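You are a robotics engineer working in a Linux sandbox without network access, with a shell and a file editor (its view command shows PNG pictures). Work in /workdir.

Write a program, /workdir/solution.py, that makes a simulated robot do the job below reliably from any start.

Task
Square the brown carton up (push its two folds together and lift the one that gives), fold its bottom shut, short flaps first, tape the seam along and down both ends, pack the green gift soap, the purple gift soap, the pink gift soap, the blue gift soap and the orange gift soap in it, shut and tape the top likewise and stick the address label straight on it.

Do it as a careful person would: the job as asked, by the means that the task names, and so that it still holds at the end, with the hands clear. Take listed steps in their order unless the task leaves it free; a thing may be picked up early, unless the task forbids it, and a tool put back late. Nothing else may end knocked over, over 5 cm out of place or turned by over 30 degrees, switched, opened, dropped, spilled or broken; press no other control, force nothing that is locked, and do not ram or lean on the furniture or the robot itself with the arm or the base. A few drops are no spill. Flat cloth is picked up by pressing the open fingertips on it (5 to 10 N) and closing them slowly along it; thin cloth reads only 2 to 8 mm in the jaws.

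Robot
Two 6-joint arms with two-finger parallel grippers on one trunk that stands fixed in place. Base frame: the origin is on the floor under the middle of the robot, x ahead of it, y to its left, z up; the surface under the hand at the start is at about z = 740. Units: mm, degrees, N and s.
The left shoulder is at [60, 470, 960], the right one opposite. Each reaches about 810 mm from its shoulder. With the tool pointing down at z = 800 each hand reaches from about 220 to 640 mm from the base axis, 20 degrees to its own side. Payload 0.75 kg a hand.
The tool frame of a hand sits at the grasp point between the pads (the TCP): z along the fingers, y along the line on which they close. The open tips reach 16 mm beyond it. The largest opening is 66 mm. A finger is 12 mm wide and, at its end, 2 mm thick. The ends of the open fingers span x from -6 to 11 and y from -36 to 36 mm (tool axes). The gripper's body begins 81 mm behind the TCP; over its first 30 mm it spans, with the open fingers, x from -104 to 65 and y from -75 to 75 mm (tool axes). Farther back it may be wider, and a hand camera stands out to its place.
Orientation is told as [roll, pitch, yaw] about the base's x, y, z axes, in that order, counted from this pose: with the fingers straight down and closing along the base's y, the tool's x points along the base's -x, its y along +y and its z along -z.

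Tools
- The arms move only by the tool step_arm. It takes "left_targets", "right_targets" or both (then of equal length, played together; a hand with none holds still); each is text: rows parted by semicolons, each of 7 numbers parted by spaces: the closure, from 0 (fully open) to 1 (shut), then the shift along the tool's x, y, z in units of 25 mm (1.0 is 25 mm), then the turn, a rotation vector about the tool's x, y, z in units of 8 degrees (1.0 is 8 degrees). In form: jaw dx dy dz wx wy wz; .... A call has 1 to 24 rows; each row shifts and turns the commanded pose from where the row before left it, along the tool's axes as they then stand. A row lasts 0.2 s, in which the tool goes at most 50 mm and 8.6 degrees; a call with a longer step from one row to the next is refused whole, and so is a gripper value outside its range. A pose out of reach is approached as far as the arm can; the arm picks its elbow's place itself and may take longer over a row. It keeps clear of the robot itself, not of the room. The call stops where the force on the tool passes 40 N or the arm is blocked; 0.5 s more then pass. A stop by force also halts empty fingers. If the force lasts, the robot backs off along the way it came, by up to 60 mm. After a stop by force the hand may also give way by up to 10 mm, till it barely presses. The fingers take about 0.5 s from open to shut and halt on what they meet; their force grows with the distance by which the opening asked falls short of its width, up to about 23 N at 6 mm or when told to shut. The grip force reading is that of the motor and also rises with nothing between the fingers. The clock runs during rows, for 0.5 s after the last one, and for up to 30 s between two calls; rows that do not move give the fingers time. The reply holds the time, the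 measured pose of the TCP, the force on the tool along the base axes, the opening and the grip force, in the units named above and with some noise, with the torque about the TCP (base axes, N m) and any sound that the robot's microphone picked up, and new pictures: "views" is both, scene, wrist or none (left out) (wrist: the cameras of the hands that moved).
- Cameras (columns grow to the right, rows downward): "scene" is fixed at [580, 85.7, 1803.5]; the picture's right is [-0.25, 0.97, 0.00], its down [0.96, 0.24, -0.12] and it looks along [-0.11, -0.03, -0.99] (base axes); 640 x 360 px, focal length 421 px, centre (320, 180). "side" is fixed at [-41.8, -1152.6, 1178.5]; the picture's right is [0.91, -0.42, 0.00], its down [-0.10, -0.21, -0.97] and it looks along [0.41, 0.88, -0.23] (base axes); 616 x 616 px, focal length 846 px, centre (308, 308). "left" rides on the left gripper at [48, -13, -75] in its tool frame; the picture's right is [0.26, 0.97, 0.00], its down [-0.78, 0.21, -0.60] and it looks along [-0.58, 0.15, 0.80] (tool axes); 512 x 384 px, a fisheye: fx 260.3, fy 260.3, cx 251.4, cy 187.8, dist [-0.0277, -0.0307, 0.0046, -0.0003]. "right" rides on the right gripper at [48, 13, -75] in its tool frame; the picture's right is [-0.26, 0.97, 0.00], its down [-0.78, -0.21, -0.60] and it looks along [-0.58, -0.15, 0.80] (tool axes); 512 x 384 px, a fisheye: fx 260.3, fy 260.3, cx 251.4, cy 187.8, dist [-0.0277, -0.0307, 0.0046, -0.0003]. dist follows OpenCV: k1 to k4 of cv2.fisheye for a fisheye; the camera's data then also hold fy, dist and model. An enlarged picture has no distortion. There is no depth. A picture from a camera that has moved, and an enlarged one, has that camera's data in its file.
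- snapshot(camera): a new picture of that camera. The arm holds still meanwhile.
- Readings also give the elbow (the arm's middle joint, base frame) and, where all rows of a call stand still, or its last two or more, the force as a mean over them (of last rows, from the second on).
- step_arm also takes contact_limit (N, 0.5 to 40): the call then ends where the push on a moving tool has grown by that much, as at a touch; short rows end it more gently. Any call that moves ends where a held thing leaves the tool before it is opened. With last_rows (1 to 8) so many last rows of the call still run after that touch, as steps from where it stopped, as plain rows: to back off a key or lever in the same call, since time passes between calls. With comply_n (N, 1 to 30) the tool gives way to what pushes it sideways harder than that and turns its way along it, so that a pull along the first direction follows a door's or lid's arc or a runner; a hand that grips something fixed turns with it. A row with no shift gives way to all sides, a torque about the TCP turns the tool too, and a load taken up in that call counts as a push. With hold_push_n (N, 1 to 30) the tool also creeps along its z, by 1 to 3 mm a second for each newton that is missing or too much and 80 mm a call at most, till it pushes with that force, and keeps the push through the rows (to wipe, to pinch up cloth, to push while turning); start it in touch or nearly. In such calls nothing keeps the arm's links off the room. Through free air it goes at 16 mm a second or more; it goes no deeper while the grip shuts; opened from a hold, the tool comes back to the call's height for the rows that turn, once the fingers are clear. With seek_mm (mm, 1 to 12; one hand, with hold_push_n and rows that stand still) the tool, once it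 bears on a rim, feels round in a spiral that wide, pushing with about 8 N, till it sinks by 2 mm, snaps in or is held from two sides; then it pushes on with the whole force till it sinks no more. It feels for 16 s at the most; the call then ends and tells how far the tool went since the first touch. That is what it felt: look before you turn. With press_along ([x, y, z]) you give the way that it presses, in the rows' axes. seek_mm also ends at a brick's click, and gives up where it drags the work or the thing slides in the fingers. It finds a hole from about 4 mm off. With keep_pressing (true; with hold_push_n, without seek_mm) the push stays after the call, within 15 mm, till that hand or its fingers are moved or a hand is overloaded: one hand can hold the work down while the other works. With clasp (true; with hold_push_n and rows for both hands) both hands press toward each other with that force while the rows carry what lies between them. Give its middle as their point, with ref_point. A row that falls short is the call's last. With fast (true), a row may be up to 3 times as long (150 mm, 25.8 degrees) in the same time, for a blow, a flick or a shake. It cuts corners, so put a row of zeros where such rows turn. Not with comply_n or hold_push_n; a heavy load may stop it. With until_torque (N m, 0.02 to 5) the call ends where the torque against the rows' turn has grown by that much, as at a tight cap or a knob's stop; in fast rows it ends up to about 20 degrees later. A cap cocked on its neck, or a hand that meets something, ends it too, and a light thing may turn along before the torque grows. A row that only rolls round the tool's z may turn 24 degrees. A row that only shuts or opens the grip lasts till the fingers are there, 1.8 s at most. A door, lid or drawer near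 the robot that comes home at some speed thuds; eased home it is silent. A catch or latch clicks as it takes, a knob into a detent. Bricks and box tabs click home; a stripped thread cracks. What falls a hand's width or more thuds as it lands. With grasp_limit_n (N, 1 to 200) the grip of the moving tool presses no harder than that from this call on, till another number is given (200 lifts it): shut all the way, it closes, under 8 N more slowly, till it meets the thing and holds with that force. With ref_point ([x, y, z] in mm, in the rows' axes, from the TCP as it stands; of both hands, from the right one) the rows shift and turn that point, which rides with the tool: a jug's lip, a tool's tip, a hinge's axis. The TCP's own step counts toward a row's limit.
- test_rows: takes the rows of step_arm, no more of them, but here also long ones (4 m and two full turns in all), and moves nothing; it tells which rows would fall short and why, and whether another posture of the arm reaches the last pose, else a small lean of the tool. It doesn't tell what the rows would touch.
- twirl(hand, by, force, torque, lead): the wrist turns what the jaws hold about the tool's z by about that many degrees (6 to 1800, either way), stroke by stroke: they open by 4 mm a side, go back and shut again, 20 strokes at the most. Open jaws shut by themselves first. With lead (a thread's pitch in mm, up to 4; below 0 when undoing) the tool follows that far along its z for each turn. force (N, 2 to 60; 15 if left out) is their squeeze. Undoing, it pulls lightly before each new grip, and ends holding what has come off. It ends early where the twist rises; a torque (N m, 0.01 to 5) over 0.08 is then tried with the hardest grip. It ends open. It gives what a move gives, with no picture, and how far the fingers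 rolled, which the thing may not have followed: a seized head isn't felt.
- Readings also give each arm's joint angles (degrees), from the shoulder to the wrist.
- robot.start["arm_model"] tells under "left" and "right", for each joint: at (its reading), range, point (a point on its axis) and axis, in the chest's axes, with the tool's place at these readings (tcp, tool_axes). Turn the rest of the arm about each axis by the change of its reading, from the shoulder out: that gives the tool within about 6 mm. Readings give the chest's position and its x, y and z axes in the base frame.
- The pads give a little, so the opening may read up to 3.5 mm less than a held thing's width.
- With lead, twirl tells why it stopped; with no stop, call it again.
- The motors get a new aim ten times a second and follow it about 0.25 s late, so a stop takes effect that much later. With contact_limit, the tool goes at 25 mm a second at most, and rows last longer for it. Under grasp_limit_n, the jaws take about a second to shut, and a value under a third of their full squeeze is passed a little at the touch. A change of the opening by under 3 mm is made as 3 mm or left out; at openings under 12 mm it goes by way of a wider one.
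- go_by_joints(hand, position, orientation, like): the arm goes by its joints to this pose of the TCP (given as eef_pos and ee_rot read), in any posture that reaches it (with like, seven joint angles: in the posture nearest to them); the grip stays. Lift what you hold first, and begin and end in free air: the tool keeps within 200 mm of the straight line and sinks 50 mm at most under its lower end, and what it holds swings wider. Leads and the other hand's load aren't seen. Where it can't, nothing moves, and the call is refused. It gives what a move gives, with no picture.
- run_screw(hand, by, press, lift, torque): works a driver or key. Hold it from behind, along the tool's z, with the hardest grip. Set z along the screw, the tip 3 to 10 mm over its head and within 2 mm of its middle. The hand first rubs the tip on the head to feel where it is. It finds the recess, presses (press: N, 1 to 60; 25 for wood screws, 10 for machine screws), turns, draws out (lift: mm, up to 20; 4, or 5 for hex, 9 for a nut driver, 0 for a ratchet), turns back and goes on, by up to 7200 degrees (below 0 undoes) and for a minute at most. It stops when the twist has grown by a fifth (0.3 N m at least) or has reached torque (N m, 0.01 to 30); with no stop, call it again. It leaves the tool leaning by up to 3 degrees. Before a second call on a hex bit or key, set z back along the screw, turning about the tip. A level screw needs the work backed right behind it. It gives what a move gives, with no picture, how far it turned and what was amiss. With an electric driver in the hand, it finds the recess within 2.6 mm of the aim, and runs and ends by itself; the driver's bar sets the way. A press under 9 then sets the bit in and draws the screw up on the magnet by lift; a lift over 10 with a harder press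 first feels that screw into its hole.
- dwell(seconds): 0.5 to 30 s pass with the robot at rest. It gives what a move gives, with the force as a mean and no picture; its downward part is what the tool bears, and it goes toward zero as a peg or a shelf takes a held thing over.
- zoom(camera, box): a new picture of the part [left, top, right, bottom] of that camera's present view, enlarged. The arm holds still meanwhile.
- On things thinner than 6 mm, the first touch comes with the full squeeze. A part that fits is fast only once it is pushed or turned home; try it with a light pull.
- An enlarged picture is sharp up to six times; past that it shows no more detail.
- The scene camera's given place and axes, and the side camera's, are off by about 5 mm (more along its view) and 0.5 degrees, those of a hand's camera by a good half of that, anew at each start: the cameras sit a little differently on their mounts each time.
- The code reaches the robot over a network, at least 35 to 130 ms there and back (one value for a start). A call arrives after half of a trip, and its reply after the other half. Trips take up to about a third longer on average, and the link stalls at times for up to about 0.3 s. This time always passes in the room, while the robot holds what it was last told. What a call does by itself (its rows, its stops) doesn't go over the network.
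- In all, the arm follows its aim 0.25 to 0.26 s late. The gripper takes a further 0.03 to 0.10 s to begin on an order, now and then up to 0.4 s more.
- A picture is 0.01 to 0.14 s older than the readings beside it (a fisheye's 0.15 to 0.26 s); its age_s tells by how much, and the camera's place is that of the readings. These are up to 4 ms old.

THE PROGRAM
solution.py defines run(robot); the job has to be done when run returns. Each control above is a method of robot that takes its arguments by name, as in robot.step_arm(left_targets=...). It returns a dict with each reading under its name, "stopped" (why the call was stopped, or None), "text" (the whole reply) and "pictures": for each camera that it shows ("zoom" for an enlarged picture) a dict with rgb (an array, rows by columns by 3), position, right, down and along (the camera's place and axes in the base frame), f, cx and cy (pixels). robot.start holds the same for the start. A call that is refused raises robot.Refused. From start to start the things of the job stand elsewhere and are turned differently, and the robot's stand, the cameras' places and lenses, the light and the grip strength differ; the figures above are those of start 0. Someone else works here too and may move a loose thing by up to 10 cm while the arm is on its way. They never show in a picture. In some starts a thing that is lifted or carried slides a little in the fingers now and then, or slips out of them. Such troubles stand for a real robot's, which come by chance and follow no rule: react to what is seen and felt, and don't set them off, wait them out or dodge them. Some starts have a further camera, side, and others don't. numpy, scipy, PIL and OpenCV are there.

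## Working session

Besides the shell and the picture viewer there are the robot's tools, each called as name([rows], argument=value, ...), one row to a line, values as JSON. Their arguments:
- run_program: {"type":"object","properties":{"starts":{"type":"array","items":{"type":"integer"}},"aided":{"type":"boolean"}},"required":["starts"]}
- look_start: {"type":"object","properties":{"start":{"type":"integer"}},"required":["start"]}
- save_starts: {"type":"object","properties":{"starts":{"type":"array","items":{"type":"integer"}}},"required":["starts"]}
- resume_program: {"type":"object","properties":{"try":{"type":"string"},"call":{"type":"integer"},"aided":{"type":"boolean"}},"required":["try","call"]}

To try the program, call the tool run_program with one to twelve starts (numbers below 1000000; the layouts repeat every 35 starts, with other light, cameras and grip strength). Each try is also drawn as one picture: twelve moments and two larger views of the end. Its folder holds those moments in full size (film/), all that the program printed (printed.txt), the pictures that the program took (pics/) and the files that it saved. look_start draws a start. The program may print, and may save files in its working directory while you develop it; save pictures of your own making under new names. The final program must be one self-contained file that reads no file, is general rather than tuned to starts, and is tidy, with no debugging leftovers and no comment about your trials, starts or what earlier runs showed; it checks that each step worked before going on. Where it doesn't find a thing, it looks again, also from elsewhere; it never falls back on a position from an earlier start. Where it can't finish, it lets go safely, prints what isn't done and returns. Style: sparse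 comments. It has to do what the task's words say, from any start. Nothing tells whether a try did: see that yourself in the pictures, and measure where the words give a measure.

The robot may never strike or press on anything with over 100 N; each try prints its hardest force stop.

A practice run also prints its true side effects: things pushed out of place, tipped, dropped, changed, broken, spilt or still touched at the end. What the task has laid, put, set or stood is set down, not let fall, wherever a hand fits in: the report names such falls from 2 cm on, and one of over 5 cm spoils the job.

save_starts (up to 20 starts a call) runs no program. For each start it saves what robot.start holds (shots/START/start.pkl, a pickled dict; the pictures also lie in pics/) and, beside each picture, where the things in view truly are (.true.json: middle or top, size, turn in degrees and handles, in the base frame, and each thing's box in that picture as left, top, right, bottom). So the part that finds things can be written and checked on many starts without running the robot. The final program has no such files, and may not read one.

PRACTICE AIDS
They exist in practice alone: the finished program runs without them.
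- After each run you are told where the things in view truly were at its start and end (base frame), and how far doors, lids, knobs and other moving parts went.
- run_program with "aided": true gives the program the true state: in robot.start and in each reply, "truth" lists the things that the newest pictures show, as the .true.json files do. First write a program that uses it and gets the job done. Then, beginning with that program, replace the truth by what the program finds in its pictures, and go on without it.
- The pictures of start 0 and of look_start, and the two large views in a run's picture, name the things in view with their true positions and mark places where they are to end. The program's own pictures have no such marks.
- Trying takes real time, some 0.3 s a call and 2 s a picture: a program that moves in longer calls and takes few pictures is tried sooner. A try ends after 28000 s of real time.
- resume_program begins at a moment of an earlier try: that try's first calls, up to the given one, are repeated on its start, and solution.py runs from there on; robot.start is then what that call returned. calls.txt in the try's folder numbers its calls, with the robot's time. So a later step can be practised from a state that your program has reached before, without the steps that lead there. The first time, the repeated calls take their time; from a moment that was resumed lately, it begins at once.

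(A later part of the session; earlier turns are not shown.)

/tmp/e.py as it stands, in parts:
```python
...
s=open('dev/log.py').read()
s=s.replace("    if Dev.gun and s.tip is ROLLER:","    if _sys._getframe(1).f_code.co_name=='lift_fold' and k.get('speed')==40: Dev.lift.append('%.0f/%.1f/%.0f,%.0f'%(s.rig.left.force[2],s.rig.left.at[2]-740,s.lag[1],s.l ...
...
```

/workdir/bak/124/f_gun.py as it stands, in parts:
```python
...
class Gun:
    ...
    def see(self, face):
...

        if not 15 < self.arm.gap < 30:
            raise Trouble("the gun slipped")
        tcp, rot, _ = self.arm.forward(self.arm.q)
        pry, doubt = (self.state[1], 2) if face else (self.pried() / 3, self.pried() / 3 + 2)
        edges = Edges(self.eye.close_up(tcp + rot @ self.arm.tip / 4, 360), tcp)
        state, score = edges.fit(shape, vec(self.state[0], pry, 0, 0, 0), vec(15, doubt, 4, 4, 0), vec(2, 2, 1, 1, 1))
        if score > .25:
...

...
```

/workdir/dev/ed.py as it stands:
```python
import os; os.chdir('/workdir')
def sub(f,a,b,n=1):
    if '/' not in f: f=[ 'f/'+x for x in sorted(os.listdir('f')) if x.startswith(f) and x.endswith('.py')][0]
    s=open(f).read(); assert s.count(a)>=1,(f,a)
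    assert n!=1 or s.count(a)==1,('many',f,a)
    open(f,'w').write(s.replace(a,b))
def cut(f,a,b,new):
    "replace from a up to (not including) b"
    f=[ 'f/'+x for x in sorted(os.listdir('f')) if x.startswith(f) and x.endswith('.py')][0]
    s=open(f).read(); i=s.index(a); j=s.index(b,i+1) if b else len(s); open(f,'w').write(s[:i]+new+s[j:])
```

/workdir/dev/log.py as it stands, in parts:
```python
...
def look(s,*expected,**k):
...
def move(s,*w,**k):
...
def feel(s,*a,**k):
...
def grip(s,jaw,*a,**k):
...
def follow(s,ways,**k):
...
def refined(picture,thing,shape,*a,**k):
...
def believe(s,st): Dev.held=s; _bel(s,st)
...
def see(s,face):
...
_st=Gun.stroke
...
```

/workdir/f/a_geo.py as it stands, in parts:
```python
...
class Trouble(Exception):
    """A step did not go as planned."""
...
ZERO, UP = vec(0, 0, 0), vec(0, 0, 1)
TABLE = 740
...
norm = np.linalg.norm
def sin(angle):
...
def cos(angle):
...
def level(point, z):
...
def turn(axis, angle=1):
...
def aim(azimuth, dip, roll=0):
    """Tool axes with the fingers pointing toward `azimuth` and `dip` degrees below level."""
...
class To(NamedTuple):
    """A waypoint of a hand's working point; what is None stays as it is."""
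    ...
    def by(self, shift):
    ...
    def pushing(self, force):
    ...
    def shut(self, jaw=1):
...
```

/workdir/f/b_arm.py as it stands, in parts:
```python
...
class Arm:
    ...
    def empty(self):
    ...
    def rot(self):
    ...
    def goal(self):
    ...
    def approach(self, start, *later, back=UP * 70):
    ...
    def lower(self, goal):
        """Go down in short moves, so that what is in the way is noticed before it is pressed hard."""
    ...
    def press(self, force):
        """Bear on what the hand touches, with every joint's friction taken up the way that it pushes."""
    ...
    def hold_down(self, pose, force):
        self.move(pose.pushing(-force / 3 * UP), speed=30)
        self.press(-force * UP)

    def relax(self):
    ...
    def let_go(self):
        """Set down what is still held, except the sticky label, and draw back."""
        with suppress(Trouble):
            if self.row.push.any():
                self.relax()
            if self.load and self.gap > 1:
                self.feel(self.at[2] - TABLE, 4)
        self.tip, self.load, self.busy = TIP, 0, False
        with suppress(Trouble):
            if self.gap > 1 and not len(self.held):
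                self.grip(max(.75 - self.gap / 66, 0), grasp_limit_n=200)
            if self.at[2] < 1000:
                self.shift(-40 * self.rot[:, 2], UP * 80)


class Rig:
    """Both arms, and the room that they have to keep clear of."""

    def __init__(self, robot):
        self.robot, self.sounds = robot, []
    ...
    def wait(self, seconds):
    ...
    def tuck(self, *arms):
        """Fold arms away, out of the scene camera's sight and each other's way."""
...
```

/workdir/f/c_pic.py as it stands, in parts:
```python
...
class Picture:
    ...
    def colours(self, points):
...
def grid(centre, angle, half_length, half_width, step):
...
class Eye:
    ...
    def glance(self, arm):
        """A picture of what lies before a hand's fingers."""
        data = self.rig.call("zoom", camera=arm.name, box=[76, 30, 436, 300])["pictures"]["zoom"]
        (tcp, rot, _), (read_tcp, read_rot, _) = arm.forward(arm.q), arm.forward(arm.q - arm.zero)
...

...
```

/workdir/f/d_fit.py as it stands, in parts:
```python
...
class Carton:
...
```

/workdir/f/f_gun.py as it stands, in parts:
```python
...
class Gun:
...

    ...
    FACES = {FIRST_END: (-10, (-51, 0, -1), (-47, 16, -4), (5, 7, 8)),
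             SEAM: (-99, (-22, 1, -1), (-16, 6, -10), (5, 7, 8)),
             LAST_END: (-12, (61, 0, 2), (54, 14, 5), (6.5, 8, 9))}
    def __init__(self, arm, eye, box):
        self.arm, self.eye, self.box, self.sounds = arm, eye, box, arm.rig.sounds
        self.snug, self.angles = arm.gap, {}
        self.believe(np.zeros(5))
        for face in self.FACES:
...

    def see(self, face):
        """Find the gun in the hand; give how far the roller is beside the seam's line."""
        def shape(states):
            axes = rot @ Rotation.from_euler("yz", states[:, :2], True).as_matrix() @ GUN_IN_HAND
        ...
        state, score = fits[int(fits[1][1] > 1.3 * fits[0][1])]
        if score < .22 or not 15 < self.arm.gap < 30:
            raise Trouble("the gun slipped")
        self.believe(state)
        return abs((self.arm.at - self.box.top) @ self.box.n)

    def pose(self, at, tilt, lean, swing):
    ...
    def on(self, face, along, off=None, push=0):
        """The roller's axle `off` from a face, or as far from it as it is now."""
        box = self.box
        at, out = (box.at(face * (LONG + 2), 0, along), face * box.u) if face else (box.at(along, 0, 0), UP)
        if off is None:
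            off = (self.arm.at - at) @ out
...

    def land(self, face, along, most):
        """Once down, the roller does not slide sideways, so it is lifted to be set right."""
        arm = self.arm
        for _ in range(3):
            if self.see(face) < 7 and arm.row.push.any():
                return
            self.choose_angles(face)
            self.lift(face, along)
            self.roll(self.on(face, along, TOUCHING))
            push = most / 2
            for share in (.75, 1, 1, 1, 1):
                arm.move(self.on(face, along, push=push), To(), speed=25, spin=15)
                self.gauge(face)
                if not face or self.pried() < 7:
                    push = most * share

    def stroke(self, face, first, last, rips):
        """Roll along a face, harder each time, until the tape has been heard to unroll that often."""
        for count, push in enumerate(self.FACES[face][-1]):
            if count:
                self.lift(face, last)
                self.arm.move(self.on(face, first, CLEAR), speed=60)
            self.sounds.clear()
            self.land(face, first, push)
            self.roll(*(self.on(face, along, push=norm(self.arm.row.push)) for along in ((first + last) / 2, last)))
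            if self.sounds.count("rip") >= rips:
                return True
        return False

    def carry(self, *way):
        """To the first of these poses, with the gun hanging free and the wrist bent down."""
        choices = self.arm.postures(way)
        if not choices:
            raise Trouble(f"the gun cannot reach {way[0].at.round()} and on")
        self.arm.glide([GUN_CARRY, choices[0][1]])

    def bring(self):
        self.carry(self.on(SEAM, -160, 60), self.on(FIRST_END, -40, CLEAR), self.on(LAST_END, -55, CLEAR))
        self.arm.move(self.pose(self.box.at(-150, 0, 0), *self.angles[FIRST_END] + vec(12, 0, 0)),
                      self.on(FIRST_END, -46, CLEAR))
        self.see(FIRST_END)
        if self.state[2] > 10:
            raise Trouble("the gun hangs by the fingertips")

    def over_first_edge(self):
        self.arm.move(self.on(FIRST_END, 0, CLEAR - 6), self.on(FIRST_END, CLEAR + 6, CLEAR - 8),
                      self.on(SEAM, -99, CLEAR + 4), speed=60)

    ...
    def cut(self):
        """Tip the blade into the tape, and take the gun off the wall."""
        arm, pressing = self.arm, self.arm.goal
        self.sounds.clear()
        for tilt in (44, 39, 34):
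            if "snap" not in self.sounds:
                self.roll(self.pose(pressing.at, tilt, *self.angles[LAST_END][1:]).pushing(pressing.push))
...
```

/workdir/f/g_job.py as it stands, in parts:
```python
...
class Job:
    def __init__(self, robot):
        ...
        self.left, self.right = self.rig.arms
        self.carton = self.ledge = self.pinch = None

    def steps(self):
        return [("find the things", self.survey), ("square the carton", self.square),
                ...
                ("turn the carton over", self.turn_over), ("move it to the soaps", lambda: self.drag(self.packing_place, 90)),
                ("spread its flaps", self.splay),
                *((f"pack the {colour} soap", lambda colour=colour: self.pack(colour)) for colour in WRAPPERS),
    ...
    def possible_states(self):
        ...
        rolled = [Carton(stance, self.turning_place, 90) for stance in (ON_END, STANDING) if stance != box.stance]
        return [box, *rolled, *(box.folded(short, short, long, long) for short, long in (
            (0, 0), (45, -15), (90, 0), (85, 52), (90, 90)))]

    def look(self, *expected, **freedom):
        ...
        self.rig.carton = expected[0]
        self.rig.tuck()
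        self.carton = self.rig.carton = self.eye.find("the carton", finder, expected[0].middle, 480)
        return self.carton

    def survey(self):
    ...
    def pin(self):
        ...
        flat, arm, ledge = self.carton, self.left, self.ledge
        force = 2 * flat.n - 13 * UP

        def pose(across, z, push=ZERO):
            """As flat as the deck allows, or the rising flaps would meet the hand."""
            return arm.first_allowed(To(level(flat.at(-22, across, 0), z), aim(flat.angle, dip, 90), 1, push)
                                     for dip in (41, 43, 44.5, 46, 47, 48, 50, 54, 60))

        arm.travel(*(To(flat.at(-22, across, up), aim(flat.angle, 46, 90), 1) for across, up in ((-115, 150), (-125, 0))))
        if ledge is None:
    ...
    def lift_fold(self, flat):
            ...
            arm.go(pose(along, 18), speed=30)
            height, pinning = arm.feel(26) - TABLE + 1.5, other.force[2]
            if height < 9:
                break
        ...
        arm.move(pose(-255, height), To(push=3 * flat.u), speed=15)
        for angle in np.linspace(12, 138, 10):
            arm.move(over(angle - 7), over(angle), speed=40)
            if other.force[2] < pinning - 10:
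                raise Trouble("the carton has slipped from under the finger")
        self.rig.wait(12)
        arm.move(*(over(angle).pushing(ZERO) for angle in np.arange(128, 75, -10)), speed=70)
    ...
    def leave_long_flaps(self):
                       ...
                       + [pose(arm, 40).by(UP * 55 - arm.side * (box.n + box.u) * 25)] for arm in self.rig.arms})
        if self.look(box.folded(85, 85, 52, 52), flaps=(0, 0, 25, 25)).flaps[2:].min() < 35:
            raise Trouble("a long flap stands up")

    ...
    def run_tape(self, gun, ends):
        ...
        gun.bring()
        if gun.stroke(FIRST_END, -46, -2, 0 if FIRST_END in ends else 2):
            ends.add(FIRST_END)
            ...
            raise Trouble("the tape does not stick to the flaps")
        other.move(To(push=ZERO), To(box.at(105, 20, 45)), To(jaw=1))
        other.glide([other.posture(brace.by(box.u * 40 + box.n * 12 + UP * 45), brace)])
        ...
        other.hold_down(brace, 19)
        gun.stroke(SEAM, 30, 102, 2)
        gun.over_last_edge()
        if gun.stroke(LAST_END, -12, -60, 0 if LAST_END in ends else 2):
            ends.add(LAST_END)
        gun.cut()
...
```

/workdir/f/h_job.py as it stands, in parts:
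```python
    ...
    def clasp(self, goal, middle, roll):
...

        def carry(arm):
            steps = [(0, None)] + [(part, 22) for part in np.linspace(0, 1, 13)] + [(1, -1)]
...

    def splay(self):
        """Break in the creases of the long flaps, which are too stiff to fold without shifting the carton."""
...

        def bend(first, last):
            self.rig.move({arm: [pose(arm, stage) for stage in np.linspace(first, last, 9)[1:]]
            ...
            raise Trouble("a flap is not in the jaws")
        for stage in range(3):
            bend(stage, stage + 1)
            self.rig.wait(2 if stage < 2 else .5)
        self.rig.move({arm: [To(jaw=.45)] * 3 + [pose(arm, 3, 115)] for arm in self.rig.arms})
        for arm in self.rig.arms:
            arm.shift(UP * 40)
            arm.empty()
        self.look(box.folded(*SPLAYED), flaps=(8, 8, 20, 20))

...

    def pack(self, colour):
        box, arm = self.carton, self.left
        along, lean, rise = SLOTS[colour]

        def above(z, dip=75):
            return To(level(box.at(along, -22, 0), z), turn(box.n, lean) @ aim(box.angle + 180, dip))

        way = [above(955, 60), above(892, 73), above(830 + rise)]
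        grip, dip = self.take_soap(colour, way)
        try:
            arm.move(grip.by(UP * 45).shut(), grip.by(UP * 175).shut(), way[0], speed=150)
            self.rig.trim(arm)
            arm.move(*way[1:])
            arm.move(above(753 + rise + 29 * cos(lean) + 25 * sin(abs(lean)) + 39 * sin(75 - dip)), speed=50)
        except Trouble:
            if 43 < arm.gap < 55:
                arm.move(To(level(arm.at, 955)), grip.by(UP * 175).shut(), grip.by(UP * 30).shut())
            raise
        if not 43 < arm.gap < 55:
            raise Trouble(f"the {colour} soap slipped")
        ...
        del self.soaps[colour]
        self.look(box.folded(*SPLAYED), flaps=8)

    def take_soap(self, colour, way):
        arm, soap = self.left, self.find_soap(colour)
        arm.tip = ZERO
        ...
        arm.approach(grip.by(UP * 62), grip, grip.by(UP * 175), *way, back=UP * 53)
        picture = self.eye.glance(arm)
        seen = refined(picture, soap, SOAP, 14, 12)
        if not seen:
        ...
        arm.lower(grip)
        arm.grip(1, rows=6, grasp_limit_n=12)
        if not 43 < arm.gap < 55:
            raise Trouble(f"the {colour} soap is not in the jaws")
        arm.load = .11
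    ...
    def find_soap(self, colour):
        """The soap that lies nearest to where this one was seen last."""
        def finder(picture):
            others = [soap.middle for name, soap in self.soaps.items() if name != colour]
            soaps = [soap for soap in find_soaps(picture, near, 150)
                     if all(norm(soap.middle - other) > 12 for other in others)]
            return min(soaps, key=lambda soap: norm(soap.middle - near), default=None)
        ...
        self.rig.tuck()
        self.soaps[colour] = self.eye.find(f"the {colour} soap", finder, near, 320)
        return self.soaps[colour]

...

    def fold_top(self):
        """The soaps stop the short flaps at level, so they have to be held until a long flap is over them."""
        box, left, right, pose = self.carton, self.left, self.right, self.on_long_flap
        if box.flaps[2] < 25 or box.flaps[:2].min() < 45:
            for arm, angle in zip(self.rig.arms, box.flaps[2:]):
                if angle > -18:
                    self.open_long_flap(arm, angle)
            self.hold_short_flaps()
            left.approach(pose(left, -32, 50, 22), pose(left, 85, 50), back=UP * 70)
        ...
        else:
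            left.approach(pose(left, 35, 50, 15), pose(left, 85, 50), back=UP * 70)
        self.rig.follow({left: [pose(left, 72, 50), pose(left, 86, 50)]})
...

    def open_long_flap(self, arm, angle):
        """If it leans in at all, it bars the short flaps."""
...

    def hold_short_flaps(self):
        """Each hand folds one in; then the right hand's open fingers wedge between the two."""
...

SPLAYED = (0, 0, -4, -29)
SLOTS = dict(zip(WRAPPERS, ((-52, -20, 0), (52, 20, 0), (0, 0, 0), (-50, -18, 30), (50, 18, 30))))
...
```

View /workdir/v/a.png

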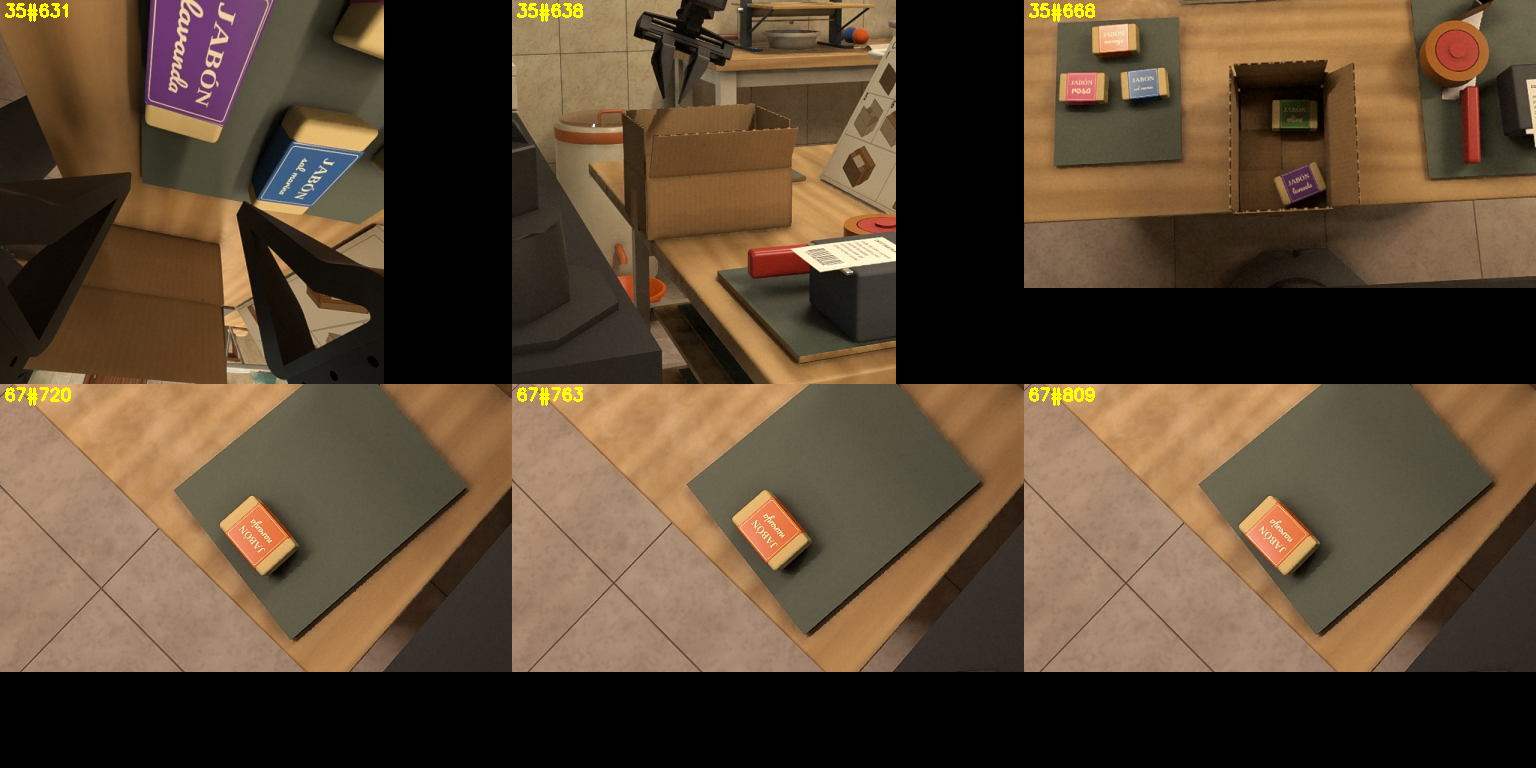

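```bash
cd /workdir && for d in runs/120_* runs/124_* runs/126_*; do x=$(sed -n '/== 9 /,/== 14 /p' $d/log.txt | grep " gap " | awk '{printf "%s/%s ",$3,$5}'); g=$(sed -n '/== 5 /,/== 6 /p' $d/log.txt | grep " gap " | head -3| awk '{printf "%s/%s ",$3,$5}'); [ -n "$x" ] && echo "${d##*/} $x | gun $g"; done
```

```text
120_start41 49.6/11.0 49.6/11.6 49.6/10.8 49.6/11.4 49.6/10.7  | gun 22.9/11.9 21.7/29.1 22.3/9.9 
120_start42 49.6/12.1 49.7/12.5 49.6/12.7 49.7/10.2 49.7/10.2  | gun 22.9/11.5 21.9/21.0 22.6/10.0 
120_start61 49.8/12.4 49.8/11.8 49.8/11.9 49.8/10.9 49.8/11.5  | gun 22.9/11.1 21.8/30.1 22.6/10.6 
120_start67 49.6/10.3 49.6/9.7 49.6/10.2 49.6/10.3 49.6/9.8 49.6/11.1  | gun 22.9/10.2 21.7/25.6 22.6/9.2 
124_start103 49.5/10.8 49.5/10.8 49.5/10.7 49.5/10.0 49.5/9.9  | gun 22.6/11.1 21.8/27.4 22.6/9.6 
124_start35 49.6/11.5 49.6/11.7 49.6/11.7 49.6/12.0 49.6/12.1  | gun 23.0/12.2 22.1/20.7 21.9/10.0 
124_start44 49.8/12.1 49.8/11.5 49.8/12.5 49.8/11.7 49.8/11.5  | gun 22.8/11.9 22.0/24.1 22.4/10.4 
124_start50 49.7/9.4 49.7/10.2 49.7/10.1 49.7/9.7 49.7/9.5  | gun 22.9/10.1 21.8/32.0 22.1/10.6 
124_start51 49.5/12.0 49.5/11.5 49.5/12.2 49.5/11.8 49.5/12.0  | gun 23.0/11.5 21.8/24.0 23.4/10.1 
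124_start54 49.6/12.5 49.6/11.6 49.6/12.5 49.6/12.0 49.6/12.2  | gun 22.6/12.3 21.8/25.0 22.8/10.4 
124_start60 49.7/10.1 49.7/9.7 49.7/10.3 49.7/9.4 49.7/9.9  | gun 23.1/9.8 21.8/32.5 22.0/10.9 
124_start66 49.6/11.4 49.6/11.9 49.6/11.7 49.6/10.4 49.6/10.5  | gun 22.9/11.2 21.8/28.6 22.2/9.4 
124_start97 49.8/9.6 49.8/9.9 49.8/9.8 49.8/9.9 49.8/9.8  | gun 23.0/10.2 21.8/32.7 22.2/10.7 
126_start35 49.6/12.0 47.3/11.4  | gun 23.1/11.4 21.9/23.4 22.6/10.2 
126_start36 51.0/10.4 49.6/10.8 49.6/11.0 49.6/11.2 49.6/10.5  | gun 22.9/10.8 22.0/28.1 23.2/10.0 
126_start37 49.7/9.5 49.7/11.0 49.7/11.0 49.7/10.9 49.7/11.1  | gun 23.1/10.8 22.0/28.2 22.0/9.2 
126_start38 49.8/10.0 49.8/9.4 49.8/9.2 49.8/9.9 49.8/9.7  | gun 22.8/9.4 21.7/32.2 22.0/10.4 
126_start45 49.8/10.4 49.8/9.9 49.8/9.8 49.8/9.8 49.8/9.6  | gun 23.1/10.0 21.8/33.2 22.1/10.1 
126_start47 49.6/10.4 49.6/9.6 49.6/10.1 49.6/13.0 49.6/12.6  | gun 23.1/10.2 21.8/25.4 22.4/9.4 
126_start48 49.6/9.9 49.6/9.9 49.6/9.8 49.6/9.6 49.6/9.1  | gun 23.2/9.5 21.8/31.5 22.2/10.6 
126_start63 51.5/10.0 51.5/9.9 49.7/10.6 49.7/10.6 49.7/10.9  | gun 23.1/10.6 21.8/26.7 22.1/9.1 
126_start67 49.6/10.1 49.6/10.1 49.6/10.1 49.6/10.4 49.6/10.0 49.6/9.9 49.6/10.6 49.6/10.3  | gun 22.9/10.3 22.0/25.8 22.3/8.4 
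126_start97 49.8/9.5 49.8/10.0 49.8/10.3 49.8/10.1 49.8/9.5  | gun 22.9/10.1 21.8/33.3 22.2/10.3 
```

```bash
cd /workdir && python3 - <<'E'
import sys; sys.path.insert(0,'dev')
from ed import *
# hold_down
sub('b','''        self.press(-force * UP)
''','''        self.move(To(level(pose.at, max(pose.at[2], self.at[2] - 2)), push=-force * UP), To())
''')
sub('b','''            if self.load and self.gap > 1:
''','''            if self.load:
                self.grip(1)
            if self.load and self.gap > 1:
''')
sub('c','box=[76, 30, 436, 300]','box=[56, 0, 456, 300]')
# pin
sub('g','''        force = 2 * flat.n - 13 * UP
''','''        force = 2 * flat.n - 13 * UP
        azimuth = flat.angle + np.interp(flat.at(-22, -121, 0)[0], (308, 330), (24, 0))
''')
sub('g','''aim(flat.angle, dip, 90), 1, push)
                                     for dip in (41, 43, 44.5, 46, 47, 48, 50, 54, 60))''','''aim(azimuth, dip, 90), 1, push)
                                     for dip in (41, 42.5, 44, 45, 46, 47, 48, 50, 54))''')
sub('g','aim(flat.angle, 46, 90), 1) for across','aim(azimuth, 46, 90), 1) for across')
sub('g','''            height, pinning = arm.feel(26) - TABLE + 1.5, other.force[2]
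''','''            height = arm.feel(26) - TABLE + 1.5
''')
sub('g','''        for angle in np.linspace(12, 138, 10):
            arm.move(over(angle - 7), over(angle), speed=40)
            if other.force[2] < pinning - 10:
                raise Trouble("the carton has slipped from under the finger")
''','''        pinning, pinned, angles = other.force[2], other.at[2], np.linspace(12, 138, 10)
        for angle in angles:
            arm.move(over(angle - 7), over(angle), speed=40)
            if other.force[2] < pinning - 10 or abs(other.at[2] - pinned) > 2.6:
                arm.move(*(over(back).pushing(ZERO) for back in angles[angles <= angle][::-1]))
                raise Trouble("the carton is caught or has slipped from under the finger")
''')
# gun
cut('f','    def see(self, face):','        def shape','''    def see(self, face):
        """Find the gun in the hand; tell whether it was seen well enough."""
''')
sub('f','''        if score < .22 or not 15 < self.arm.gap < 30:
            raise Trouble("the gun slipped")
        self.believe(state)
        return abs((self.arm.at - self.box.top) @ self.box.n)
''','''        if not 15 < self.arm.gap < 30:
            raise Trouble("the gun slipped")
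        if score > .22:
            self.believe(state)
        return score > .22
''')
sub('f','''        self.snug, self.angles = arm.gap, {}
''','''        self.snug, self.angles, self.aside = arm.gap, {}, {FIRST_END: 0, SEAM: 3, LAST_END: 3}
''')
sub('f','''        box = self.box
        at, out = (box.at(face * (LONG + 2), 0, along), face * box.u) if face else (box.at(along, 0, 0), UP)
''','''        box, aside = self.box, self.aside[face]
        at, out = (box.at(face * (LONG + 2), aside, along), face * box.u) if face else (box.at(along, aside, 0), UP)
''')
cut('f','    def land(self','    def carry','''    def land(self, face, along, most):
        """Once down, the roller does not slide sideways, so it is lifted to be set right."""
        arm = self.arm
        for _ in range(3):
            self.see(face)
            if arm.row.push.any():
                miss = (arm.at - self.box.top) @ self.box.n
                if abs(miss) < 7:
                    return
                self.aside[face] = np.clip(self.aside[face] - miss / 2, -9, 9)
                self.lift(face, along)
                self.see(face)
            self.choose_angles(face)
            self.lift(face, along)
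            self.roll(self.on(face, along, TOUCHING))
            push = 0
            for _ in range(5):
                push = max(push, min(push + most / 3, max(most - 3, 3.5) if face and self.pried() > 7 else most))
                arm.move(self.on(face, along, push=push), To(), speed=25, spin=15)
                self.gauge(face)

    def stroke(self, face, first, last, rips):
        """Roll along a face, harder each time, until the tape has been heard to unroll that often in one piece."""
        for count, push in enumerate(self.FACES[face][-1]):
            if count:
                self.lift(face, last)
                self.arm.move(self.on(face, first, CLEAR), speed=60)
            start = len(self.sounds)
            self.land(face, first, push)
            self.roll(*(self.on(face, along, push=norm(self.arm.row.push)) for along in ((first + last) / 2, last)))
            pieces = " ".join(self.sounds[start:]).split("snap")
            if pieces[0 if face == LAST_END else -1].count("rip") >= rips:
                return True
        return False

    @property
    def cuts(self):
        return self.sounds.count("snap")

''')
sub('f','''        self.see(FIRST_END)
        if self.state[2] > 10:
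            raise Trouble("the gun hangs by the fingertips")''','''        if not self.see(FIRST_END) or self.state[2] > 10:
            raise Trouble("the gun does not sit well in the jaws")''')
sub('f','''        arm, pressing = self.arm, self.arm.goal
        self.sounds.clear()
        for tilt in (44, 39, 34):
            if "snap" not in self.sounds:''','''        arm, pressing, cuts = self.arm, self.arm.goal, self.cuts
        for tilt in (44, 39, 34):
            if self.cuts == cuts:''')
sub('f','SEAM: (-99,','SEAM: (-97,'); sub('f','self.on(SEAM, -99, CLEAR + 4)','self.on(SEAM, -97, CLEAR + 4)')
cut('g','        if gun.stroke(FIRST_END','        other.move(To(push=ZERO), To(box.at(105','''        laid, cuts = gun.stroke(FIRST_END, -46, -2, 0 if FIRST_END in ends else 2), gun.cuts
        gun.over_first_edge()
        if not gun.stroke(SEAM, -97, 30, 4):
            raise Trouble("the tape does not stick to the flaps")
        if laid and gun.cuts == cuts:
            ends.add(FIRST_END)
''')
sub('g','''        gun.stroke(SEAM, 30, 102, 2)
        gun.over_last_edge()
        if gun.stroke(LAST_END, -12, -60, 0 if LAST_END in ends else 2):
''','''        cuts = gun.cuts
        gun.stroke(SEAM, 30, 102, 2)
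        gun.over_last_edge()
        whole = gun.cuts == cuts
        if gun.stroke(LAST_END, -12, -60, 0 if LAST_END in ends else 2) and whole:
''')
E
grep -n "sounds" f/*.py dev/log.py; cd dev; python3 t_snd.py B 124 126 | cut -c1-220 | head -50
```

```text
f/b_arm.py:323:        self.robot, self.sounds = robot, []
f/b_arm.py:341:                self.sounds += line[6:].replace(",", " ").split()
f/f_gun.py:27:        self.arm, self.eye, self.box, self.sounds = arm, eye, box, arm.rig.sounds
f/f_gun.py:126:            start = len(self.sounds)
f/f_gun.py:129:            pieces = " ".join(self.sounds[start:]).split("snap")
f/f_gun.py:136:        return self.sounds.count("snap")
dev/log.py:147:    r=_st(s,*a); n=s.sounds.count('rip'); peek(Dev.job,s.arm.at+UP*40,380); say('stroke',a,r,n,*gun_line(s)); return r
124 103 B#261 [-46,3] r r [-4,-3 t-47w-2] | r [-95,0] rr rr [21,8] | r [23,-3] r r [92,9] | r [-13,-1] r r [-55,2] | s
124 35 B#240 [-49,55] [-50,55] [-49,58] [-7,58 t-49w-16] | [-97,57] [-95,52] [-84,57] [-89,51] [36,50] | !
124 35 B#416 [-52,3] r r [-9,4 t-49w-3] | r r [-81,2] rr rr [43,-5] | [44,-5] r r [118,-4] | r [-13,-2] r r [-61,1] | s
124 44 B#250 [-42,4] r r [1,4 t-50w-2] | r [-106,5] rr rr [18,-4] | [18,-4] r r [94,-3] | r [-6,-9] [-7,-1] [-5,0] r r [-4,1] r [-51,2] | s
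124 50 B#245 [-51,-1] r r [-9,0 t-50w-2] | r [-93,3] rr rr [35,-7] | [36,-7] rr r [119,-6] | r [-15,-7] r r [-57,-11] | s
124 51 B#227 [-46,-3] r r [-3,-4 t-49w-1] | r [-95,-9] rr rr [23,-7] | [25,-7] [26,1] r r [93,-1] | r [-21,-12] r r [-20,-3] r [-65,-3] | s
124 54 B#227 [-51,-2] r r [-18,-8 t-44w-1] | r [-110,-5] r rr [19,-7] | [20,-4] rr r [97,-7] | r [-17,-11] r [-20,0] [-65,3] |
124 60 B#225 [-49,2] r r [-5,-1 t-50w-3] | r [-95,-7] rr rr [25,-4] | [26,-9] [26,2] r r [93,4] | r [-15,-1] r [-63,-6] | s
124 63 B#242 [-51,5] r r [-10,2 t-49w-2] | r [-91,0] rr rr [23,-11] | [25,-8] r r r [13,4] r r [90,2] | r [-14,-6] rr [-66,-1] | s
124 66 B#240 r [-44,-2] r r [-2,2 t-49w-3] | r [-109,-4] rr rr [18,1] | [19,-3] r r [92,2] | r [-5,-6] r r [-56,-4] | s
124 97 B#234 [-47,1] r r [-4,3 t-50w-3] | r [-92,-5] rr rr [24,-7] | [23,-4] r r [106,0] | r [-13,-2] r r [-61,-7] | s
126 35 B#242 [-48,4] r r [-3,3 t-50w-2] | r [-92,-3] rr rr [35,-5] | [39,-8] r [40,1] r r [39,0] [100,-6] | s [-11,-8] [-11,-2] [-12,-4] [-10,-1] r r [-61,0] | s
126 35 B#433 [-47,2] r r [-6,6 t-49w-3] | r [-94,-4] rr rr [38,-5] | r [39,-3] r r [103,-6] | [-18,-14] [-16,-4] [-68,-1] | s
126 36 B#252 [-50,0] r r [-4,0 t-50w-2] | r [-94,-5] rr rr [22,-6] | [24,-6] r [17,11] r r [93,1] | r [-12,0] r [-59,3] | s
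126 37 B#258 [-46,0] r r [-6,4 t-50w-3] | r [-92,-1] rr rr [36,-8] | [36,-12] [36,0] [37,-4] [106,-7] | s [-9,-9] [-12,-2] [-10,0] [-60,1] |
126 37 B#447 [-49,0] r r [-7,2 t-50w-2] | r [-95,-7] rr rr [26,-10] | [29,-14] r r [32,-1] [37,2] [105,-14] | s r [-12,-10] [-14,-5] [-11,-3] [-59,-3] | s
126 37 B#634 [-50,0] r r [-6,4 t-50w-3] | r [-97,-3] rr rr [29,-4] | [32,-8] r r [93,-11] | [-15,-11] r [-14,-3] [-16,-2] r r [-63,1] | s
126 38 B#250 [-44,0] r r [-2,3 t-49w-3] | r [-124,-20] [-124,-11] s !
126 38 B#354 [-46,1] r r [-1,0 t-51w-0] | r [-102,-4] rr rr [20,-6] | r [21,-5] r rr [93,1] | r [-10,-2] [-13,-4] [-14,-8] [-61,-4] | s
126 38 B#501 [-48,-2] r r [1,-1 t-51w-0] | r [-101,-8] rr rr [22,-7] | [24,-11] r r [95,-5] | r [-11,-5] [-12,-7] [-10,-7] [-59,-8] | s
126 38 B#652 [-49,-2] r r [-6,-1 t-49w-0] | r s !
126 38 B#732 [-48,-5] r r [-2,-3 t-51w1] | r [-98,-6] rr rr [19,0] | [22,-4] r r [93,1] | r [-16,-5] [-15,-6] r [-16,-8] [-69,-5] | s
126 38 B#881 r [-45,-3] r r [-3,-2 t-50w0] | r [-97,-10] rr rr [22,-6] | [26,-10] r r [95,-4] | r [-12,-3] r r [-60,-5] | s
126 45 B#250 [-52,2] r r [-8,3 t-50w-2] | r [-100,-2] rr rr [18,-2] | r [21,-7] r r [106,-4] | r [-15,3] [-16,-3] [-16,-6] [-16,-7] [-66,-7] | s
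126 45 B#410 [-54,2] r r [-10,5 t-49w-3] | r [-106,-2] rr rr [18,-5] | [18,2] rr r [100,-2] | r [-15,2] [-18,4] r [-20,3] r [-66,4] | s
126 45 B#561 [-57,2] r [-15,0 t-49w-2] | r [-104,-4] rr rr [17,3] | [20,-6] rr r [96,-1] | r [-18,3] r [-73,1] |
126 47 B#248 [-46,-1] r r [-3,-1 t-50w-2] | r [-103,-3] rr rr [26,-4] | [29,-4] r [26,-11] [28,-9] [85,-14] | s [-9,0] [-9,-4] [-8,-4] [-59,0] |
126 47 B#438 [-47,-2] r [-4,-1 t-50w-2] | r s !
126 47 B#520 [-47,0] r r [-4,-4 t-50w-2] | r s !
126 47 B#601 [-46,-3] r r [1,-3 t-51w-3] | r [-98,0] rr rr [21,-9] | [21,-5] [28,-8] [30,-16] [31,-21] [99,-36] | s !
126 47 B#756 [-46,-1] r r [-1,-1 t-50w-3] | r [-102,-1] rr rr [18,1] | [18,-4] r r [85,-5] | r [-10,-5] r r [-60,0] | s
126 48 B#261 [-46,3] r r [0,3 t-51w-2] | r [-105,3] rr rr [19,4] | [20,4] r r [92,3] | r [-18,10] [-14,0] [-13,4] [-16,-1] [-65,0] | s
126 48 B#422 [-51,1] r r [-6,4 t-50w-3] | r [-103,2] rr rr [18,2] | r [22,-3] r r [93,5] | r r [-13,-1] [-13,2] r [-14,0] r r [-63,3] | s
126 63 B#242 [-48,2] r r [-5,5 t-50w-3] | r [-89,-4] s !
126 63 B#332 [-50,3] r r [-7,1 t-49w-1] | r [-95,-6] rr rr [21,-7] | r [22,-7] r [17,1] r r [91,3] | r [-18,-4] r [-63,-2] | s
126 67 B#246 [-48,5] r r [-8,3 t-49w-2] | r [-94,-5] rr rr [19,-13] | [20,-13] r r [17,1] r r [94,2] | r [-14,-4] [-16,0] [-14,2] r [-62,1] | s
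126 67 B#406 [-53,-1] r r [-13,6 t-48w-4] | r r r [-87,-6] r rr [22,-10] | [20,-11] [28,-3] r r [99,3] | r [-23,-5] r [-71,-4] |
126 97 B#245 [-47,0] r r [-5,5 t-50w-2] | r [-104,-2] rr rr [23,-5] | [26,-9] r r [97,0] | r [-14,1] [-15,-1] [-12,-1] [-67,-1] | s
126 97 B#394 [-48,-2] r r [-4,1 t-49w-2] | r [-104,-7] rr rr [23,-10] | [25,-10] r r [103,0] | r [-13,-7] [-13,-4] r [-11,1] r r [-65,1] | s
126 99 B#290 [-43,-4] r r [1,-3 t-50w-2] | r [-99,-9] r s r [-93,-8] r r [-98,-9] r [15,-10] | s !
126 99 B#411 [-45,-1] r r [-1,-4 t-50w-0] | r [-101,-8] rr rr [21,-11] | [21,-12] r [20,1] s !
126 99 B#533 [-48,-6] r r [-4,-2 t-50w1] | r r [-91,-6] r r [-89,-6] r r [-88,-10] s [18,-13] | !
126 99 B#659 [-49,-7] r r [-4,-1 t-50w1] | r [-96,-6] rr rr [25,-16] | [28,-13] [20,-11] s !
```

```bash
cd /workdir && python3 - <<'E'
import sys; sys.path.insert(0,'dev')
from ed import *
sub('g','''        cuts = gun.cuts
        gun.stroke(SEAM, 30, 102, 2)
        gun.over_last_edge()
        whole = gun.cuts == cuts
''','''        cuts, laid = gun.cuts, gun.stroke(SEAM, 30, 102, 2)
        gun.over_last_edge()
        whole = laid and gun.cuts == cuts
''')
sub('dev/log.py',"r=_st(s,*a); n=s.sounds.count('rip');","k=len(s.sounds); r=_st(s,*a); n=s.sounds[k:].count('rip');")
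# splay
cut('h','    def splay(self):','        def bend','''    def break_in(self):
        """The long flaps are too stiff at first to be folded without shifting the carton."""
        self.splay((62, -20, 10), (58, 30, 30), SPLAYED)

    def splay(self, left, right, outcome):
        """Take each long flap in a hand and bend it outward through these angles."""
        box = self.carton
        angles = {arm: (-now * (abs(now) > 12), *later)
                  for arm, now, later in zip(self.rig.arms, box.flaps[2:], (left, right))}

        def pose(arm, stage, length=44):
            swing = turn(box.u, -arm.side * np.interp(stage, range(len(left) + 1), angles[arm]))
            return To(box.at(42 + arm.side * 33, -arm.side * SHORT, -2) + swing @ UP * length, swing @ aim(box.angle - 90, 88))

''')
sub('h','''        for stage in range(3):
            bend(stage, stage + 1)
            self.rig.wait(2 if stage < 2 else .5)
        self.rig.move({arm: [To(jaw=.45)] * 3 + [pose(arm, 3, 115)] for arm in self.rig.arms})
''','''        for stage in range(1, len(left) + 1):
            bend(stage - 1, stage)
            self.rig.wait(2 if stage < len(left) else .5)
        self.rig.move({arm: [To(jaw=.45)] * 3 + [pose(arm, len(left), 115)] for arm in self.rig.arms})
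''')
sub('h','self.look(box.folded(*SPLAYED), flaps=(8, 8, 20, 20))','self.look(box.folded(*box.flaps[:2], *outcome), flaps=(8, 8, 20, 20))')
sub('h','self.look(box.folded(*SPLAYED), flaps=8)','self.look(box.folded(0, 0, *SPLAYED), flaps=8)')
sub('h','SPLAYED = (0, 0, -4, -29)','SPLAYED = (-4, -29)')
sub('g','("spread its flaps", self.splay)','("spread its flaps", self.break_in)')
cut('h','    def fold_top(self):','            self.hold_short_flaps()','''    def fold_top(self):
        """The soaps stop the short flaps at level, so they have to be held until a long flap is over them."""
        begun = self.carton.flaps[2] > 35 and self.carton.flaps[:2].min() > 45
        if not begun and self.carton.flaps[2:].max() > -15:
            self.splay((52, 24), (56, 28), (-22, -29))
        box, left, right, pose = self.carton, self.left, self.right, self.on_long_flap
        if not begun:
''')
sub('h','left.approach(pose(left, 35, 50, 15), pose(left, 85, 50), back=UP * 70)','''left.approach(pose(left, 20, 50, 18), pose(left, 85, 50), back=UP * 70)
            self.rig.follow({left: [pose(left, 40, 50), pose(left, 56, 50)]})''')
cut('h','    def open_long_flap','    def hold_short_flaps','')
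sub('g','''        if self.look(box.folded(85, 85, 52, 52), flaps=(0, 0, 25, 25)).flaps[2:].min() < 35:
''','''        outcomes = [box.folded(85, 85, *long) for long in ((52, 52), (52, -12), (-12, 52))]
        if self.look(*outcomes, flaps=(0, 0, 25, 25)).flaps[2:].min() < 35:
''')
sub('g','''*(box.folded(short, short, long, long) for short, long in (
            (0, 0), (45, -15), (90, 0), (85, 52), (90, 90)))]''','''*(box.folded(short, short, left, right) for short, left, right in (
            (0, 0, 0), (50, 0, -25), (90, 0, 0), (85, 50, -25), (85, 52, 52), (90, 90, 90)))]''')
# packing
cut('h','    def pack(self, colour):','        along, lean, rise','''    def pack(self, colour):
        """A soap that is gone from the table after a slip may have come to lie in the carton."""
        self.rig.tuck()
        box = self.carton
        inside = self.eye.close_up(box.top, 300).colours(grid(box.at(0, 0, -50), box.angle, 60, 95, 3))
        inside = np.log(cv2.blur(inside, (3, 3)) + 10)
        change = norm(inside - self.inside_without.setdefault(colour, inside), axis=2)
        try:
            self.find_soap(colour)
        except Trouble:
            if np.mean(change > .4) < .05:
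                raise
        else:
            self.put_soap(colour)
        del self.soaps[colour]

    def put_soap(self, colour):
        box, arm = self.carton, self.left
''')
cut('h','            arm.move(above(753','    def take_soap','''            with suppress(Trouble):
                arm.lower(above(753 + rise + 29 * cos(lean) + 25 * sin(abs(lean)) + 39 * sin(75 - dip)))
            if arm.at[2] > box.top[2] + 8:
                raise Trouble(f"the {colour} soap does not go into the carton")
        except Trouble:
            if 43 < arm.gap < 55:
                arm.move(To(level(arm.at, 955)), grip.by(UP * 175).shut(), grip.by(UP * 30).shut())
            raise
        if not 43 < arm.gap < 55:
            raise Trouble(f"the {colour} soap slipped")
        arm.grip(.11)
        arm.load = 0
        arm.move(To(arm.goal.at - arm.rot[:, 2] * 20), *way[1::-1])
        arm.empty()
        self.look(box.folded(0, 0, *SPLAYED), flaps=8)

''')
sub('h','arm, soap = self.left, self.find_soap(colour)','arm, soap = self.left, self.soaps[colour]')
sub('h','''        picture = self.eye.glance(arm)
        seen = refined(picture, soap, SOAP, 14, 12)''','''        seen = refined(self.eye.glance(arm), soap, SOAP, 14, 12)''')
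sub('h','''        arm.grip(1, rows=6, grasp_limit_n=12)
        if not 43 < arm.gap < 55:
            raise Trouble(f"the {colour} soap is not in the jaws")''','''        arm.grip(1, rows=6, grasp_limit_n=16)
        if not 48 < arm.gap < 55:
            raise Trouble(f"the {colour} soap is not well in the jaws")''')
sub('h','''            soaps = [soap for soap in find_soaps(picture, near, 150)
                     if all(norm(soap.middle - other) > 12 for other in others)]''','''            soaps = [soap for soap in find_soaps(picture, near, 270) if not self.carton.roof(soap.middle[None], -8).any()
                     and all(norm(soap.middle - other) > 12 for other in others)]''')
sub('h','''        self.rig.tuck()
        self.soaps[colour] = self.eye.find(f"the {colour} soap", finder, near, 320)
        return self.soaps[colour]
''','''        self.soaps[colour] = self.eye.find(f"the {colour} soap", finder, near, 320)
''')
sub('h','"""The soap that lies nearest to where this one was seen last."""','"""The soap on the table that lies nearest to where this one was seen last."""')
sub('g','''        self.carton = self.ledge = self.pinch = None
''','''        self.carton = self.ledge = self.pinch = None
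        self.inside_without = {}
''')
E
cat dev/dry_extra.py
```

```text
STEPS=[lambda j:[s() for n,s in j.steps()]]
Dry.find_soap=lambda s,c:s.soaps[c]
Dry.find_label=lambda s,near,span,angle=0:Thing(vec(*s.L['label'],824),s.L.get('lyaw',-90)+90) if angle==0 else Thing(near,angle)
Eye.glance=lambda *a:None
class _S(list):
    def __contains__(s,x): return x!='snap'
    def count(s,x): return 9
_ri=Rig.__init__
def _i(s,r): _ri(s,r); s.sounds=_S()
Rig.__init__=_i
_eased=Arm.eased
def eased(s,p):
    q=_eased(s,p)
    if q is not p and sys._getframe(2).f_code.co_name=='track' and sys._getframe(3).f_code.co_name!='track' and 'postures' not in [sys._getframe(k).f_code.co_name for k in (3,4)]:
        k=(j.stage,s.name[0]); LEAN[k]=max(LEAN.get(k,0),norm(turn_between(p.rot,q.rot)))
    return q
Arm.eased=eased; LEAN={}
if '-q' in sys.argv:
    _play=Rig.play
    def play(s,paths,**k):
        if j.stage in os.environ.get('S','').split(): print(j.stage,*[f'{a.name[0]} {p[-1][0].round()}' for a,p in paths.items()],sys._getframe(2).f_lineno)
        _play(s,paths,**k)
    Rig.play=play
def _cloud():
    P=[]
    def box(x,y,z):
        g=np.array(np.meshgrid(*[np.linspace(a,b,max(2,int((b-a)/14)+1)) for a,b in (x,y,z)])).reshape(3,-1).T
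        P.append(g[((g==[x[0],y[0],z[0]])|(g==[x[1],y[1],z[1]])).any(axis=1)])
    box((-28,28),(-75,75),(-98,-73)); box((45,65),(-25,25),(-90,-70)); box((-110,-60),(-25,25),(-138,-96)); box((-32,32),(-32,32),(-200,-98))
    return np.vstack(P)
CLOUD=_cloud()
def hand_cloud(a,q,jaw):
    p,R,_=a.forward(q); g=33*(1-jaw)
    F=[(sx*x,sy*(g+y),z) for z,x,y in ((16,5,2),(5,9,8),(-5,12,13),(-20,17,19),(-35,22,25),(-50,30,25),(-70,30,25)) for sx in (-1,0,1) for sy in (-1,1)]
    return p+np.vstack([CLOUD,F])@R.T
NEAR={}
def hands_apart(r,stage):
    c=[hand_cloud(r.A[h],r.q[h],r.jaw[h]) for h in ('left','right')]
    from scipy.spatial.distance import cdist
    for k,(h,o) in enumerate((('left','right'),('right','left'))):
        P=r.A[o].forward(r.q[o])[2][0]; L=np.vstack([np.linspace(P[1],P[2],12),np.linspace(P[2],P[3],12)]); C=c[k]
        if stage=='run_tape' and h=='right': p,R,_=r.A[h].forward(r.q[h]); C=np.vstack([C,p+GUNPTS@R.T])
        key='L'+h[0]+stage; d=cdist(C,L).min()-45
        if d<NEAR.get(key,999): NEAR[key]=d; WHERE[key]=[f'{f.name}:{f.lineno}' for f in traceback.extract_stack()[-12:-4] if f.name not in ('g','move','play','call')]
    if norm(c[0].mean(0)-c[1].mean(0))<400:
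        from scipy.spatial.distance import cdist
        D=cdist(*c)
        if D.min()<NEAR.get(stage,999):
            NEAR[stage]=D.min(); ix=np.unravel_index(D.argmin(),D.shape); WHERE[stage]=[((c[k][ix[k]]-r.A[h].forward(r.q[h])[0])@r.A[h].forward(r.q[h])[1]).round() for k,h in enumerate(('left','right'))]+[sys._getframe(7).f_lineno]
WHERE={}
TRACE=[]

_PRY,_NOD=map(float,os.environ.get('GUN','0 0').split())
def _see(s,face):
    s.believe(vec(_NOD,s.state[1] if face else 0,0,0,0)); return 0
Gun.see=_see; Gun.pried=lambda s:_PRY
if os.environ.get('OLD'):
    _cut=Gun.cut
    def cut_(s): _cut(s); s.arm.shift(UP*80); s.arm.shift(-UP*80)
    Gun.cut=cut_
```

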